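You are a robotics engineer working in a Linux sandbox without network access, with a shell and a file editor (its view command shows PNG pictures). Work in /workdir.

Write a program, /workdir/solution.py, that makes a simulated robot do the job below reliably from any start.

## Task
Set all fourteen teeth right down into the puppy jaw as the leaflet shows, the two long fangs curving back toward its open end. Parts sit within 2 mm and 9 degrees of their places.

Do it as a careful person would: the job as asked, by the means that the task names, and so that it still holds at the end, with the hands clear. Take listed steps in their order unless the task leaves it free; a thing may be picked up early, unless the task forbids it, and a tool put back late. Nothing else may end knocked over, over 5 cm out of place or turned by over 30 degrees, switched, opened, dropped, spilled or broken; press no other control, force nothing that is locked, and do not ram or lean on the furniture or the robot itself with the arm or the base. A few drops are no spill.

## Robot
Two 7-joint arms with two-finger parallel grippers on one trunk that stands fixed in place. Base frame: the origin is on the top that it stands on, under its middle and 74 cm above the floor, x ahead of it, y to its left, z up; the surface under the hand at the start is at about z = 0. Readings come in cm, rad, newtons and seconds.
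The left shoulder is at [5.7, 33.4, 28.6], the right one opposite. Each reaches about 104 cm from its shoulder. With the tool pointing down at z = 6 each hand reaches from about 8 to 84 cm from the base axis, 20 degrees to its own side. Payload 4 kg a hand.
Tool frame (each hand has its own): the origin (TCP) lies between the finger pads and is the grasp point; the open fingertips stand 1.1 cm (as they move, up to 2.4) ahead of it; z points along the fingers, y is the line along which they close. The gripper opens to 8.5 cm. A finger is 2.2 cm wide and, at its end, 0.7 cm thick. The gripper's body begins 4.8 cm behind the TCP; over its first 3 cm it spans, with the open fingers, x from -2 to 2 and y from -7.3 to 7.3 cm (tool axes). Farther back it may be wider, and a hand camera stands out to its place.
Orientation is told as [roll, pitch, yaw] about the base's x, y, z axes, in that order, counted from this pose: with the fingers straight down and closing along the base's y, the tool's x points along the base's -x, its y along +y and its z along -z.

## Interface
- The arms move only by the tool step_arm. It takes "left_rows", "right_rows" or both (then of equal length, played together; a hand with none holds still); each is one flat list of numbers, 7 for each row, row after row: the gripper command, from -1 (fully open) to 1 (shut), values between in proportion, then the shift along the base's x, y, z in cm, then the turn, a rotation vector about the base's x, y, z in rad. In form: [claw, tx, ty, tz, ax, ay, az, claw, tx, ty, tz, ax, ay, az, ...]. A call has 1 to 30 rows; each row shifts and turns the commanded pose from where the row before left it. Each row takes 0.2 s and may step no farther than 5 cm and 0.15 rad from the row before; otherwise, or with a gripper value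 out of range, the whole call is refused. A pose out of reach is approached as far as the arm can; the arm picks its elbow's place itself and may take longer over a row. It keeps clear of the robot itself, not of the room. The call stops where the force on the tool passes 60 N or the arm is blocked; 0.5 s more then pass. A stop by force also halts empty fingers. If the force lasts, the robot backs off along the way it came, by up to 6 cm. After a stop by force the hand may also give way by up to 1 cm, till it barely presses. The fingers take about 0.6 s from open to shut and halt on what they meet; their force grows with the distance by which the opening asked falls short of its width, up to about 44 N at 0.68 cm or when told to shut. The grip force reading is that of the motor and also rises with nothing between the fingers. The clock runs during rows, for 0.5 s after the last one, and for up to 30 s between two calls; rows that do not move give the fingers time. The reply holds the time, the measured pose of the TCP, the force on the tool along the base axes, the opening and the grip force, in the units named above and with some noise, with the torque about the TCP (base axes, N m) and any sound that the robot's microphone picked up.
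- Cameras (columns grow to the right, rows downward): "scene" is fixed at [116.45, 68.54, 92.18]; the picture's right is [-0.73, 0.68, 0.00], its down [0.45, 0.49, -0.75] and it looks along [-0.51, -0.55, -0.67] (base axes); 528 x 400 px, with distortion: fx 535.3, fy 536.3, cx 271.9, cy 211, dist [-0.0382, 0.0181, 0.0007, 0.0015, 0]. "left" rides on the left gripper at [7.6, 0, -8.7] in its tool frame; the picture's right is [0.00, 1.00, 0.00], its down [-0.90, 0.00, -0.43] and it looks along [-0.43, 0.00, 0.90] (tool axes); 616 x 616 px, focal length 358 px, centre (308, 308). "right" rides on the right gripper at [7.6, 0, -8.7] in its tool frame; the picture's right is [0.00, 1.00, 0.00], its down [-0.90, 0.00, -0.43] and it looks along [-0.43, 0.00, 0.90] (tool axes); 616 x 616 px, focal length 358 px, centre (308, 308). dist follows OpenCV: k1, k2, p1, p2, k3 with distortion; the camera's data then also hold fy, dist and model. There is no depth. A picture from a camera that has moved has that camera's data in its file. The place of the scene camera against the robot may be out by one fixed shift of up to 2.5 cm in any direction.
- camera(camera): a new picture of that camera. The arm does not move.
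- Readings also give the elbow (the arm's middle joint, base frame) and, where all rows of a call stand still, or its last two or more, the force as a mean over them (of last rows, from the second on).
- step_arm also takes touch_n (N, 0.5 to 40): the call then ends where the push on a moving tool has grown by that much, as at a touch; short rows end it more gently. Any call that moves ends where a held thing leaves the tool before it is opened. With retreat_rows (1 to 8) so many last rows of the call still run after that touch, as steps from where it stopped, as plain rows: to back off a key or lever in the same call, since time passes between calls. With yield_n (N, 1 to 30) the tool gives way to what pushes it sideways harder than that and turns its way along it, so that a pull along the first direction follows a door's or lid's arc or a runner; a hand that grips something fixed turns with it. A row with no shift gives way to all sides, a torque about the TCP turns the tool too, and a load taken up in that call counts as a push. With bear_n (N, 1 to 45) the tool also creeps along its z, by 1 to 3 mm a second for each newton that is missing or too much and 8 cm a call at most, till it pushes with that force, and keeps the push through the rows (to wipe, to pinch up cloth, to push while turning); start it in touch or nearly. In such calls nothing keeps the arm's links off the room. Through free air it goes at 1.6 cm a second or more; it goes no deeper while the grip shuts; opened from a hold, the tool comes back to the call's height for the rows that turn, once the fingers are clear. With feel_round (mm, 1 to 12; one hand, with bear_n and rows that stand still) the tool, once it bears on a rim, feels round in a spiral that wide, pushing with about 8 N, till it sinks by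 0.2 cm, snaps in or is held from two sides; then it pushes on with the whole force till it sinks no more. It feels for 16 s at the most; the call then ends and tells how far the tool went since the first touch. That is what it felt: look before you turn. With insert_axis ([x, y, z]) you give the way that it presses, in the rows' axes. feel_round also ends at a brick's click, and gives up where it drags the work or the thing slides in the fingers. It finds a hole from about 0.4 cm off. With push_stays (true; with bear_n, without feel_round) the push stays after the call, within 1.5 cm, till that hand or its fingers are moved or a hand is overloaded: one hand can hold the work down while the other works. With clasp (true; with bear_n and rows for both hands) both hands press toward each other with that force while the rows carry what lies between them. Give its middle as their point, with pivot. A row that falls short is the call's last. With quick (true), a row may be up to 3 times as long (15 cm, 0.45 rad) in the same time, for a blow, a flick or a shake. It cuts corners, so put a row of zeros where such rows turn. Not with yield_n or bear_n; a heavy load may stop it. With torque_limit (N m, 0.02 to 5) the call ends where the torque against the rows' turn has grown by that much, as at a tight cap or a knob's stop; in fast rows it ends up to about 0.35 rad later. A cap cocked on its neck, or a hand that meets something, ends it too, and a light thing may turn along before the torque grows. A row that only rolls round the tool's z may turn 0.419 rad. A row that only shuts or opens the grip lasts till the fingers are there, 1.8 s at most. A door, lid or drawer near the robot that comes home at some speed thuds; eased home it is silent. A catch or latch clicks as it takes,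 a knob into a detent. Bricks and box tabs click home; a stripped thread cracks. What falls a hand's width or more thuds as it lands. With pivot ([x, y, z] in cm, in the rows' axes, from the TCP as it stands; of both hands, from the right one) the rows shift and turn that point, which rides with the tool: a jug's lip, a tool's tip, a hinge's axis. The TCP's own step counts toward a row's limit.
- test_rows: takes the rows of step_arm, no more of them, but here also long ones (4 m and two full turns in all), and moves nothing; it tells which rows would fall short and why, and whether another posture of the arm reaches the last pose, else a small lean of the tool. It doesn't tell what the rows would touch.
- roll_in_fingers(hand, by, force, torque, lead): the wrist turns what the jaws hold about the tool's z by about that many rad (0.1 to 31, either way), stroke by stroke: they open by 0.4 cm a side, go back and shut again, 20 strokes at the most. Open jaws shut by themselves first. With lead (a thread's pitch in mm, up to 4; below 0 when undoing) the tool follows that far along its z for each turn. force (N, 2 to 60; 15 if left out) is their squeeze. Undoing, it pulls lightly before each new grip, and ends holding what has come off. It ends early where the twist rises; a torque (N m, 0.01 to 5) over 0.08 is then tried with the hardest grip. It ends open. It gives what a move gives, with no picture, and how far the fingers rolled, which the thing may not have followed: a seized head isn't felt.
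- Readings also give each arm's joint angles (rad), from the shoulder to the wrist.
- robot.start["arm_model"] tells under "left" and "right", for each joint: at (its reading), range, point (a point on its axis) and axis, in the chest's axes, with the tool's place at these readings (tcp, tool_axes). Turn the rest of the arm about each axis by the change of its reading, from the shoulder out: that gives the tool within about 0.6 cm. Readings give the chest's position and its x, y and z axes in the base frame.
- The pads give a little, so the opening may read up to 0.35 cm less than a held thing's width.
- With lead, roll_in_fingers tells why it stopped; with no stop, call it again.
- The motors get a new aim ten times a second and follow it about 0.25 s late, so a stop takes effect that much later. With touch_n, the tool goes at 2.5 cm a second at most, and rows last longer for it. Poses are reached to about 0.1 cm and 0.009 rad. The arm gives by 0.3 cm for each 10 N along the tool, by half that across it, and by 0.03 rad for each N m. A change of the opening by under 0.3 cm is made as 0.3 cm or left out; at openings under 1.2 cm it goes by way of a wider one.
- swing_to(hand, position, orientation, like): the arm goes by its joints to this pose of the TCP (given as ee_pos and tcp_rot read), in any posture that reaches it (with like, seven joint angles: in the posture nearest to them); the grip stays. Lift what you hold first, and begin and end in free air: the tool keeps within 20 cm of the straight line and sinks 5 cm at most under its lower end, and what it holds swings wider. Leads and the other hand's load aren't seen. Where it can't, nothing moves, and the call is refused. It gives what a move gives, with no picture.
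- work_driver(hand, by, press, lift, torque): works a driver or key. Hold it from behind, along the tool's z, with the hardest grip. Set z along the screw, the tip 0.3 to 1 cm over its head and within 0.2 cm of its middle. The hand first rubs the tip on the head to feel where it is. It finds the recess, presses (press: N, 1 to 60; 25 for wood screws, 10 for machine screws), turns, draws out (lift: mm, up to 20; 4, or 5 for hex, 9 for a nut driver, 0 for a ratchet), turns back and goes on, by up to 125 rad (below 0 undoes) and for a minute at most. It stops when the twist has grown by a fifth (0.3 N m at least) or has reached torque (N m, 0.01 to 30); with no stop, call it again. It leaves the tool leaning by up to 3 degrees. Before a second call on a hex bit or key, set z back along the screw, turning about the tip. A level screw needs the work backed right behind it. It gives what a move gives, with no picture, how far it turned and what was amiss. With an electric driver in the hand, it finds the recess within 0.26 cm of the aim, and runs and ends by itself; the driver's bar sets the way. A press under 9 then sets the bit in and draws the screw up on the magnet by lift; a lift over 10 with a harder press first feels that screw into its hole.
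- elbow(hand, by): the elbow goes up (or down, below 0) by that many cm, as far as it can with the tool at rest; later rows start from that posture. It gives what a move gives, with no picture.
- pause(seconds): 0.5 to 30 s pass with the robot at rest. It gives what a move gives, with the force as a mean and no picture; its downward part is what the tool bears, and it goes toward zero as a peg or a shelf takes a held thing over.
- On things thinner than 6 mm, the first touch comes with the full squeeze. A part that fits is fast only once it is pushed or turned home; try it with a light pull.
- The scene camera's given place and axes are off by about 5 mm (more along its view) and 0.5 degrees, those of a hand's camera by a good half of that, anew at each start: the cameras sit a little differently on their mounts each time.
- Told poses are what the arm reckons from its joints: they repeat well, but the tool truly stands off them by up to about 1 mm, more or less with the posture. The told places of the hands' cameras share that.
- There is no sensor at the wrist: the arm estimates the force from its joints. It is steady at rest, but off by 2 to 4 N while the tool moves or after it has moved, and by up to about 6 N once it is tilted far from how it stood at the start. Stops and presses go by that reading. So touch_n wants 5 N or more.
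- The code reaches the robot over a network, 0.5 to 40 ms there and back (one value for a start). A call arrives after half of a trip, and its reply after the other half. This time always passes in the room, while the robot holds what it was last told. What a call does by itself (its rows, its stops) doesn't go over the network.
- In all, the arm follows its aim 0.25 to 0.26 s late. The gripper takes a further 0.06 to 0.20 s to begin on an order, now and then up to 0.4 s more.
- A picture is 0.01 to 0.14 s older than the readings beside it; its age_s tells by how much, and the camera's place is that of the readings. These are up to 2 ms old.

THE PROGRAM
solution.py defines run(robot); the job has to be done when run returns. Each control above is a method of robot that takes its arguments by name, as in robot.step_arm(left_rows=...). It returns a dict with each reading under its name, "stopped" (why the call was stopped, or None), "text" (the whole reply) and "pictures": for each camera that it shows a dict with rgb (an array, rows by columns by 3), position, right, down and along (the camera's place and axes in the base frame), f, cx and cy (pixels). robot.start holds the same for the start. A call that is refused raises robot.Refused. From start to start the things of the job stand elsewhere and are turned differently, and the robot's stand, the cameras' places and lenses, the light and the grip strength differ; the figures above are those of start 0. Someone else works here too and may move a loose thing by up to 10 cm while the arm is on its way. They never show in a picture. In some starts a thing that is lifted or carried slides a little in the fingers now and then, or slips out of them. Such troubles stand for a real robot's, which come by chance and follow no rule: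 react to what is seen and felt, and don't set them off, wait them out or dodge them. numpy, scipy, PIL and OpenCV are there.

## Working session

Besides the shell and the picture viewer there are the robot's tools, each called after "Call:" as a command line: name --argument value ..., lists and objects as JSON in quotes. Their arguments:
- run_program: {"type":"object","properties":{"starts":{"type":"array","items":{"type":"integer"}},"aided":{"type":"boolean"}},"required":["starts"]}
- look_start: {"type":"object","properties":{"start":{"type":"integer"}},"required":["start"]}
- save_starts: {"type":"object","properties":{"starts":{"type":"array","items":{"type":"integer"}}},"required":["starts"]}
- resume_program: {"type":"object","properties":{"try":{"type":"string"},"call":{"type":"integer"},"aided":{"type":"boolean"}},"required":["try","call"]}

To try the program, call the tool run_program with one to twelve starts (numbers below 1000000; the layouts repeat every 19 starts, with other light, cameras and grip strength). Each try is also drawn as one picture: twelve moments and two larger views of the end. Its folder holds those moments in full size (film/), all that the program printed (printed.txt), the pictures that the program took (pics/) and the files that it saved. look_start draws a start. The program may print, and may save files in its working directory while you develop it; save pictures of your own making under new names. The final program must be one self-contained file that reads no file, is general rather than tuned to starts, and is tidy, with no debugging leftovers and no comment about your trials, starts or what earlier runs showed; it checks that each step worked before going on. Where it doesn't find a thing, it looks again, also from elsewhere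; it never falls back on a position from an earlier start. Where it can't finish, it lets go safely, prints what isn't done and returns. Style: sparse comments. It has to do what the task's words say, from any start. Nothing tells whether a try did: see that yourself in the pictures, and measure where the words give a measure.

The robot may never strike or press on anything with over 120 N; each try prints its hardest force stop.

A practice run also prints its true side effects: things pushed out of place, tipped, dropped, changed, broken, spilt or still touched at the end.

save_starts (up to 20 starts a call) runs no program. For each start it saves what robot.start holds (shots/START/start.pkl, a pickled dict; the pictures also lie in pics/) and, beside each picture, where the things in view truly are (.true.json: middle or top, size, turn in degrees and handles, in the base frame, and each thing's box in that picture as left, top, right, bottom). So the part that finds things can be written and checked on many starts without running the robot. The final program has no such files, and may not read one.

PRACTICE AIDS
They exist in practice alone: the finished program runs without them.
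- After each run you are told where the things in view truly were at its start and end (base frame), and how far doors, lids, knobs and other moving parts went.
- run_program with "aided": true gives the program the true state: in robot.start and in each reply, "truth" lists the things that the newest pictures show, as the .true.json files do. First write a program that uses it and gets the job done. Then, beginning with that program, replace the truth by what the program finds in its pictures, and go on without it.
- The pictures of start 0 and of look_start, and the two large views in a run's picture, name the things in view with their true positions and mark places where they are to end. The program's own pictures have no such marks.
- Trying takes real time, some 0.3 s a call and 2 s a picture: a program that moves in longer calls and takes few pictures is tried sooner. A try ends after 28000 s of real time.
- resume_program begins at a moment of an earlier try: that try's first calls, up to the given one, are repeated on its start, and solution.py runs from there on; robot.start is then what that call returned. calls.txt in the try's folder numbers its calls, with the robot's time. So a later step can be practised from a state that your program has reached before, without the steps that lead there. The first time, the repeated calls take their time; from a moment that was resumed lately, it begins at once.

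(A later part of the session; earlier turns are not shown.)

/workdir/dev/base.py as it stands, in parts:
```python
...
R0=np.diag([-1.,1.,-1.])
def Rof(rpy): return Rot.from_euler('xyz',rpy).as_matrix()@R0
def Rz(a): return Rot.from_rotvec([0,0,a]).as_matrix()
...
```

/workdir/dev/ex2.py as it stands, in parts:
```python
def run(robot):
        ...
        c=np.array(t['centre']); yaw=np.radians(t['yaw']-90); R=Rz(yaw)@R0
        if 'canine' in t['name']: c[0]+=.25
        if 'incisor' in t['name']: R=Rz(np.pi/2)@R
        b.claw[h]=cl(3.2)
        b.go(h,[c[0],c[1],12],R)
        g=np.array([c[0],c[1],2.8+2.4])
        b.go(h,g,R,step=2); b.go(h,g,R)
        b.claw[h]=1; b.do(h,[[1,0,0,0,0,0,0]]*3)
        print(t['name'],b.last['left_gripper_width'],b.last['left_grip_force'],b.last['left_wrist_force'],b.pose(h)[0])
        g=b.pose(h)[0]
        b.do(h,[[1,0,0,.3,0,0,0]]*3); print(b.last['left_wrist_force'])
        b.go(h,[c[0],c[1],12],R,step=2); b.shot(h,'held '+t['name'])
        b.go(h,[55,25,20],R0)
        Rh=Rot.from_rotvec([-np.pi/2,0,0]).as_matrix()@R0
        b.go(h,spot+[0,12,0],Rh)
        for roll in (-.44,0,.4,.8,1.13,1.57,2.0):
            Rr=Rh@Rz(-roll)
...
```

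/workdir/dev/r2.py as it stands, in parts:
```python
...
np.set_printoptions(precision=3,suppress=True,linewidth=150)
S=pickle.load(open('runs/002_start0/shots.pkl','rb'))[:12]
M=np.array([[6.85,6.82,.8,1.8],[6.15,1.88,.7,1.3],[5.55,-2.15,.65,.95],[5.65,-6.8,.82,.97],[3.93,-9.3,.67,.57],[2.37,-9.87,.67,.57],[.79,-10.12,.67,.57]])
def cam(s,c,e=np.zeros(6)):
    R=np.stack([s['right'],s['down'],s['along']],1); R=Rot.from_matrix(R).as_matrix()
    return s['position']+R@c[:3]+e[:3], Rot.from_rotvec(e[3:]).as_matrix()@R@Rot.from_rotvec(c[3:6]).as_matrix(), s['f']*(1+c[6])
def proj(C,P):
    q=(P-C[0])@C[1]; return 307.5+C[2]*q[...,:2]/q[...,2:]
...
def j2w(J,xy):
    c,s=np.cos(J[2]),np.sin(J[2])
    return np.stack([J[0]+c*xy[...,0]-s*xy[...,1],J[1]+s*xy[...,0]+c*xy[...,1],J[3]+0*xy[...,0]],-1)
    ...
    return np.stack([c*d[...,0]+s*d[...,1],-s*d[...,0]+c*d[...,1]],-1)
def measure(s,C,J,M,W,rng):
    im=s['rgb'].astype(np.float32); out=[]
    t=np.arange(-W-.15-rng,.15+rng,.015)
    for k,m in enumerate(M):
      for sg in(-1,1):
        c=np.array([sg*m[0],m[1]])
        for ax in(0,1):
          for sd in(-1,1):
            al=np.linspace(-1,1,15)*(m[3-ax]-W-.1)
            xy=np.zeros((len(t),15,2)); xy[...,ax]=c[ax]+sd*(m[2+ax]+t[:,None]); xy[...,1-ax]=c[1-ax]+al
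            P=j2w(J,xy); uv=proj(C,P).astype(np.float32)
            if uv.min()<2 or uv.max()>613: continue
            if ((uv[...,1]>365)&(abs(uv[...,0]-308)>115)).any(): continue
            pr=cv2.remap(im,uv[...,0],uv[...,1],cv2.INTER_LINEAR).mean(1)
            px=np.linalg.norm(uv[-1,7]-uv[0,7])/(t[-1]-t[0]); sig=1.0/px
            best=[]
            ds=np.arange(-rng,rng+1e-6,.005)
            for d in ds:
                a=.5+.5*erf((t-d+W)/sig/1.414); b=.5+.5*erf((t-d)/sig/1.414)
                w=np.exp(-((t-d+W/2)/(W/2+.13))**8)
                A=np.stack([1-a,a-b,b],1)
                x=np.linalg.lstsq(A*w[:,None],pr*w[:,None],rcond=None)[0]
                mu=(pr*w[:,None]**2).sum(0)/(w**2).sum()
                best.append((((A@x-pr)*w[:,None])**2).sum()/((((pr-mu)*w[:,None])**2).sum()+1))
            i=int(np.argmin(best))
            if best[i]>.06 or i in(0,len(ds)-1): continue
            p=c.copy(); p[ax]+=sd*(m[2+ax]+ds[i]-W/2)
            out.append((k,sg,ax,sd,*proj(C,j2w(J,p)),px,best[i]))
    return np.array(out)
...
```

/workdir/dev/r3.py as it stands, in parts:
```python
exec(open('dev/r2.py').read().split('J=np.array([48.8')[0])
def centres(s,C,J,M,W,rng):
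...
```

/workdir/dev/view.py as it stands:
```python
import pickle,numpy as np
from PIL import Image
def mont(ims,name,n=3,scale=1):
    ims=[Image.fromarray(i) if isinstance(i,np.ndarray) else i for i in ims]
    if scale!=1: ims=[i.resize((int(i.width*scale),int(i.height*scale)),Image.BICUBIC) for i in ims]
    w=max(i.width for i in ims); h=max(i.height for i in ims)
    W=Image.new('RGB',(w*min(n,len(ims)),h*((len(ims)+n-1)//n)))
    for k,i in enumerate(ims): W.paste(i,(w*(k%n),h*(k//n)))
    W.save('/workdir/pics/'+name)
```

View /workdir/pics/m1.png

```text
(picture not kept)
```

```bash
cd /workdir; cat > dev/fitshape.py <<'EOF'
import sys; sys.path.insert(0,'dev')
src=open('dev/r3.py').read().split('J=np.array([48.8,6.3,np.radians(85),4.4]); c=np.zeros(8)')[0]
exec(src)
from base import Rof,Rz,R0
M=np.array([[6.8,6.8,.8,1.8],[6.1,1.9,.7,1.31],[5.5,-2.1,.65,.95],[5.6,-6.7,.85,1.0],[3.9,-9.2,.69,.595],[2.34,-9.75,.69,.595],[.78,-10,.69,.595]])
def calib(S):
    J=np.array([48.8,6.3,np.radians(85),4.4]); c=np.zeros(7); E=np.zeros((len(S),6))
    for it in range(2):
        O=[centres(s,cam(s,c,e),J,M,.18,.6 if it<1 else .2) for s,e in zip(S,E)]
        un=lambda x:(x[:4],x[4:11],x[11:].reshape(-1,6))
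        def res(x):
            J,c,E=un(x); r=[]
            for s,e,o in zip(S,E,O):
                k=o[:,0].astype(int)
                r.append((proj(cam(s,c,e),j2w(J,np.c_[o[:,1]*M[k,0],M[k,1]]))-o[:,2:4]).ravel()/.1)
            return np.concatenate(r+[(E/[.02,.02,.02,.0004,.0004,.0004]).ravel(),c/[.3,.3,.3,.005,.005,.005,.0001]])
        J,c,E=un(least_squares(res,np.r_[J,c,E.ravel()],loss='soft_l1',x_scale='jac').x)
    print(J,c); return c
S4=pickle.load(open('runs/004_start0/shots.pkl','rb'))
S2=pickle.load(open('runs/002_start0/shots.pkl','rb'))
S3=pickle.load(open('runs/003_start0/shots.pkl','rb'))
cl=calib([s for s in S4 if s['tag']=='jaw' and s['hand']=='left'])
cr=calib([s for s in S4 if s['tag']=='jaw' and s['hand']=='right'])
cl2=calib(S2[:12])
pickle.dump((cl2,cr),open('dev/cal1.pkl','wb'))
EOF
python3 dev/fitshape.py
cat > dev/fs2.py <<'EOF'
exec(open('dev/r2.py').read().split('def measure')[0])
from base import Rof,Rz,R0
cl,cr=pickle.load(open('dev/cal1.pkl','rb'))
S4=pickle.load(open('runs/004_start0/shots.pkl','rb'))
S2=pickle.load(open('runs/002_start0/shots.pkl','rb'))
S3=pickle.load(open('runs/003_start0/shots.pkl','rb'))
A=np.arange(24)*np.pi/12
def ring(z,cy,hx,hy,n):
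    c,s=np.cos(A),np.sin(A)
    return np.c_[hx*np.sign(c)*abs(c)**(2/n),cy+hy*np.sign(s)*abs(s)**(2/n),z+0*A]
def box(z,a,b): return np.array([[a,b,z],[-a,b,z],[-a,-b,z],[a,-b,z]])
def parts(kind,q):
    a,b,L,ch,cz=q[:5]; root=np.r_[box(0,a-ch,b-ch),box(cz,a,b),box(L,a,b)]
    q=q[5:]
    if kind in('large','medium','small'):
        hx,hy,n,H,s0,s2,s3,top,rx,ry,mid,cy=q[:12]
        body=np.concatenate([ring(L+H*t,0,hx-s,hy-s*hy/hx*q[12],n) for t,s in((0,s0),(.35,0),(.7,s2),(1,s3))])
        P=[root,body]
        for y in((-cy,cy) if kind=='large' else (0,)):
            z0=L+H; P.append(np.concatenate([ring(z0+(top-z0)*t,y,rx*s,ry*s,2) for t,s in((0,1),(.5,mid),(1,.08))]))
        return P
    if kind=='incisor':
        n,top=q[:2]
        return [root,np.concatenate([ring(L+(top-L)*t,0,q[2+2*i],q[3+2*i],n) for i,t in enumerate((0,.25,.6,1))])]
    n,top=q[:2]; R=[ring(L+(top-L)*t,*q[2+3*i:5+3*i],n) for i,t in enumerate((0,.2,.4,.6,.8,1))]
    return [root]+[np.r_[R[i],R[i+1]] for i in range(5)]
Q={'large':[.57,1.57,1.7,.12,.2, .85,1.95,4,1.2,.1,.03,.2,4.4,.62,.85,.6,.85,.6],
 'medium':[.47,1.08,1.6,.12,.2, .75,1.45,4,1.2,.1,.03,.2,4.1,.5,.7,.6,0,.6],
 'small':[.42,.72,1.6,.12,.2, .68,1.05,4,1.2,.1,.03,.2,3.7,.5,.7,.6,0,.6],
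 'incisor':[.46,.36,1.6,.12,.2, 3.5,3.8, .6,.5,.7,.6,.68,.45,.6,.08],
 'canine':[.62,.77,2.0,.12,.2, 2.5,6.8, 0,.85,1.0, 0,.9,1.05, .1,.8,.95, .4,.62,.7, .8,.38,.42, 1.4,.06,.06]}
def hits(o,P,lo,hi):
    d=P-o; d=np.where(abs(d)<1e-9,1e-9,d); t1,t2=(lo-o)/d,(hi-o)/d
    a=np.minimum(t1,t2).max(1); b=np.maximum(t1,t2).min(1); return (a<b)&(a<.995)
def contour(C,PW,fing):
    UV=[proj(C,P) for P in PW]; H=[cv2.convexHull(u.astype('f4'),returnPoints=False)[:,0] for u in UV]; out=[]
    for k,(u,h) in enumerate(zip(UV,H)):
        i,j=h,np.roll(h,-1); ln=np.linalg.norm(u[j]-u[i],axis=1); cum=np.r_[0,np.cumsum(ln)]
        s=np.arange(.5,cum[-1],1.5); e=np.searchsorted(cum,s)-1; t=(s-cum[e])/ln[e]
        p=u[i[e]]+(u[j[e]]-u[i[e]])*t[:,None]; d=(u[j[e]]-u[i[e]])/ln[e,None]; n=np.c_[d[:,1],-d[:,0]]
        X=PW[k][i[e]]+(PW[k][j[e]]-PW[k][i[e]])*t[:,None]
        ok=np.ones(len(s),bool)
        for m,(u2,h2) in enumerate(zip(UV,H)):
            if m==k or (k==1 and m==0): continue
            ok&=np.array([cv2.pointPolygonTest(u2[h2].astype('f4'),tuple(map(float,x)),True)<-1 for x in p])
        for (p0,R,w) in fing:
            for sg in(-1,1):
                lo=np.array([-1.2,min(sg*(w/2-.03),sg*3),-5]); hi=np.array([1.2,max(sg*(w/2-.03),sg*3),2.5])
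                for off in(0,.08): ok&=~hits((C[0]-p0)@R,(X+off*(n@C[1][:,:2].T)-p0)@R,lo,hi)
        out.append(np.c_[np.full(len(s),k),i[e],j[e],t,p,n][ok])
    return np.concatenate(out)
def edges(im,c,rng):
    t=np.arange(-rng-1,rng+1.01,.25); uv=(c[:,None,4:6]+t[None,:,None]*c[:,None,6:8]).astype('f4')
    pr=cv2.remap(im,uv[...,0],uv[...,1],cv2.INTER_CUBIC)
    g=np.linalg.norm(pr[:,6:]-pr[:,:-6],axis=2); tt=t[3:-3]
    i=(g*np.exp(-(tt/rng)**2/2)).argmax(1); r=np.arange(len(c))
    for _ in range(3):
        i=np.clip(i,1,len(tt)-2); i=i+(g[r,i+1]>g[r,i])-1*(g[r,i-1]>g[r,i])
    ok=(i>0)&(i<len(tt)-1); i=np.clip(i,1,len(tt)-2)
    a,b,d=g[r,i-1],g[r,i],g[r,i+1]; off=tt[i]+.125*(a-d)/np.minimum(a-2*b+d,-1e-3)
    ok&=(b>14)&(b>=a)&(b>=d)
    return off,ok
TR={'large':[48.4,36.8],'medium':[56.3,31.3],'small':[41.7,24.4],'incisor':[48.8,30.8],'canine':[56.05,37.3]}
allims=[]; out={}
for kind in Q:
    q0=np.array(Q[kind],float); q=q0.copy(); V=[]
    for s in S4:
        if kind in s['tag']:
            l=s['last']; tp,tR=np.array(l['left_ee_pos']),Rof(l['left_tcp_rot'])
            if s['tag'].startswith('held2'): continue
            V.append(dict(s=s,C=cam(s,cl if s['hand']=='left' else cr),g=0,p=tp,R=tR,f=[(tp,tR,l['left_gripper_width'])],sig=.08 if s['hand']=='right' else .03))
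    Rt=Rz(np.radians(93))
    for s in S2[14:]+[s for s in S3 if s['tag'].startswith(('above','around')) and kind in s['tag']]:
        l=s['last']; C=cam(s,cl); uv=proj(C,np.r_[TR[kind],3.])
        if uv.min()<40 or uv.max()>570 or (uv[1]>350 and abs(uv[0]-308)>100): continue
        V.append(dict(s=s,C=C,g=1,p=np.r_[TR[kind],.7],R=Rt,f=[(np.array(l['left_ee_pos']),Rof(l['left_tcp_rot']),l['left_gripper_width'])],sig=.03))
    Rin=(Rz(np.radians(3+90*(kind=='incisor')))@R0).T@Rt
    G=np.zeros((2,6)); E=np.zeros((len(V),3))
    def place(v,P,G,e):
        g=G[v['g']]; Rg=Rot.from_rotvec(g[3:]).as_matrix()
        if v['g']==0: return [v['p']+e+((p@Rg.T)@Rin.T+[0,0,4.5]+g[:3])@v['R'].T for p in P]
        return [v['p']+e+g[:3]+p@Rg.T@v['R'].T for p in P]
    for it,rng in enumerate((7,5,4,3,2.5,2,2)):
        P=parts(kind,q); O=[]
        for v,e in zip(V,E):
            c=contour(v['C'],place(v,P,G,e),v['f'])
            if v['g']==1: c=c[c[:,0]>0]
            off,ok=edges(v['s']['rgb'].astype('f4'),c,rng); c[:,4:6]+=off[:,None]*c[:,6:8]; O.append(c[ok])
        st=np.cumsum([0]+[len(p) for p in P])
        un=lambda x:(x[:len(q0)],x[len(q0):len(q0)+12].reshape(2,6),x[len(q0)+12:].reshape(-1,3))
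        def res(x,det=False):
            q,G,E=un(x); P=[np.concatenate(parts(kind,q))]; r=[]
            for v,e,c in zip(V,E,O):
                W=place(v,P,G,e)[0]; b=st[c[:,0].astype(int)]
                X=W[b+c[:,1].astype(int)]*(1-c[:,3:4])+W[b+c[:,2].astype(int)]*c[:,3:4]
                r.append(((proj(v['C'],X)-c[:,4:6])*c[:,6:8]).sum(1)/.3)
            if det: return r
            sq=np.where(q0>2.2,.5,.05)*(1 if it>1 else .02); sq[np.isin(q0,(4.4,4.1,3.7,3.8,6.8))]=.005
            return np.concatenate(r+[(q-q0)/sq,(G/[[.2,.2,.1,.04,.04,.03],[.1,.1,.01,.005,.005,.01]]).ravel(),(E/np.array([v['sig'] for v in V])[:,None]).ravel()*2])
        q,G,E=un(least_squares(res,np.r_[q,G.ravel(),E.ravel()],loss='soft_l1',x_scale='jac',max_nfev=8).x)
    print(kind,q,'\n',G,np.array([np.median(abs(r))*.3 for r in res(np.r_[q,G.ravel(),E.ravel()],True)]))
    out[kind]=q
    for i in (1,4,5,len(V)-6,len(V)-5,len(V)-1):
        v=V[i]; W=place(v,parts(kind,q),G,E[i]); c=contour(v['C'],W,v['f']); m=(proj(v['C'],np.concatenate(W).mean(0))-60).astype(int)
        im=cv2.warpAffine(v['s']['rgb'],np.array([[2.5,0,-2.5*m[0]],[0,2.5,-2.5*m[1]]]),(300,300),flags=cv2.INTER_CUBIC)
        for p in c[:,4:6]: cv2.circle(im,tuple(np.round((p-m)*2.5).astype(int)),0,(0,255,0))
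        allims.append(im)
mont(allims,'m1.png',6); pickle.dump(out,open('dev/shapes.pkl','wb'))
EOF
time python3 dev/fs2.py
```

```text
[48.75   6.34   1.481  4.382] [-0.225 -0.077  0.238  0.002 -0.003  0.004  0.   ]
[48.843  6.378  1.486  4.554] [ 0.041 -0.081  0.046  0.008 -0.004  0.    -0.   ]
[48.757  6.344  1.482  4.386] [-0.209 -0.062  0.229  0.002 -0.003  0.003  0.   ]
large [0.603 1.602 1.595 0.137 0.224 0.873 1.958 3.532 1.21  0.064 0.009 0.148 4.424 0.685 0.776 0.666 0.848 0.426] 
 [[ 0.011 -0.142 -0.041 -0.001 -0.003  0.   ]
 [ 0.037  0.067 -0.003  0.005  0.     0.009]] [0.226 0.21  0.097 0.189 0.184 0.198 0.123 0.2   0.139 0.17  0.18  0.172 0.158 0.21  0.214 0.211 0.278]
medium [0.5   1.126 1.607 0.136 0.222 0.76  1.452 3.557 1.211 0.059 0.028 0.153 4.126 0.628 0.72  0.659 0.    0.478] 
 [[ 0.015 -0.231 -0.045  0.003  0.024  0.002]
 [-0.01   0.04  -0.004  0.005 -0.011 -0.   ]] [0.193 0.138 0.226 0.162 0.179 0.162 0.174 0.168 0.144 0.217 0.167 0.163 0.268 0.171 0.234 0.267 0.314]
small [0.452 0.764 1.591 0.147 0.217 0.684 1.05  3.77  1.203 0.069 0.013 0.135 3.7   0.553 0.783 0.661 0.    0.666] 
 [[ 0.054 -0.159 -0.042 -0.002  0.007 -0.002]
 [-0.018  0.017  0.003  0.002 -0.003 -0.007]] [0.254 0.177 0.266 0.261 0.163 0.104 0.145 0.289 0.2   0.201 0.237 0.235 0.247 0.194 0.309]
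incisor [0.492 0.406 1.615 0.146 0.228 3.406 3.802 0.632 0.578 0.69  0.634 0.713 0.51  0.568 0.127] 
 [[-0.142 -0.061 -0.015  0.042  0.001 -0.01 ]
 [-0.001  0.087 -0.019  0.002 -0.004  0.003]] [0.205 0.171 0.095 0.164 0.16  0.161 0.135 0.165 0.167 0.252 0.205 0.244 0.199 0.123 0.109 0.212 0.292]
canine [ 0.681  0.787  2.039  0.141  0.218  2.789  6.851 -0.008  0.927  1.101  0.01   0.941  1.063 -0.009  0.871  0.979  0.207  0.682  0.736  0.539  0.451
  0.531  1.265  0.048  0.109] 
 [[ 0.007 -0.228 -0.054 -0.011  0.01   0.022]
 [-0.083  0.003 -0.038 -0.013  0.    -0.002]] [0.292 0.137 0.155 0.166 0.25  0.268 0.216 0.139 0.15  0.155 0.377 0.175 0.216 0.193 0.104 0.125]/workdir/dev/fs2.py:10: RuntimeWarning: divide by zero encountered in power
  return np.c_[hx*np.sign(c)*abs(c)**(2/n),cy+hy*np.sign(s)*abs(s)**(2/n),z+0*A]
/workdir/dev/fs2.py:10: RuntimeWarning: invalid value encountered in multiply
  return np.c_[hx*np.sign(c)*abs(c)**(2/n),cy+hy*np.sign(s)*abs(s)**(2/n),z+0*A]

real	0m17.111s
user	0m29.212s
sys	0m0.140s
```

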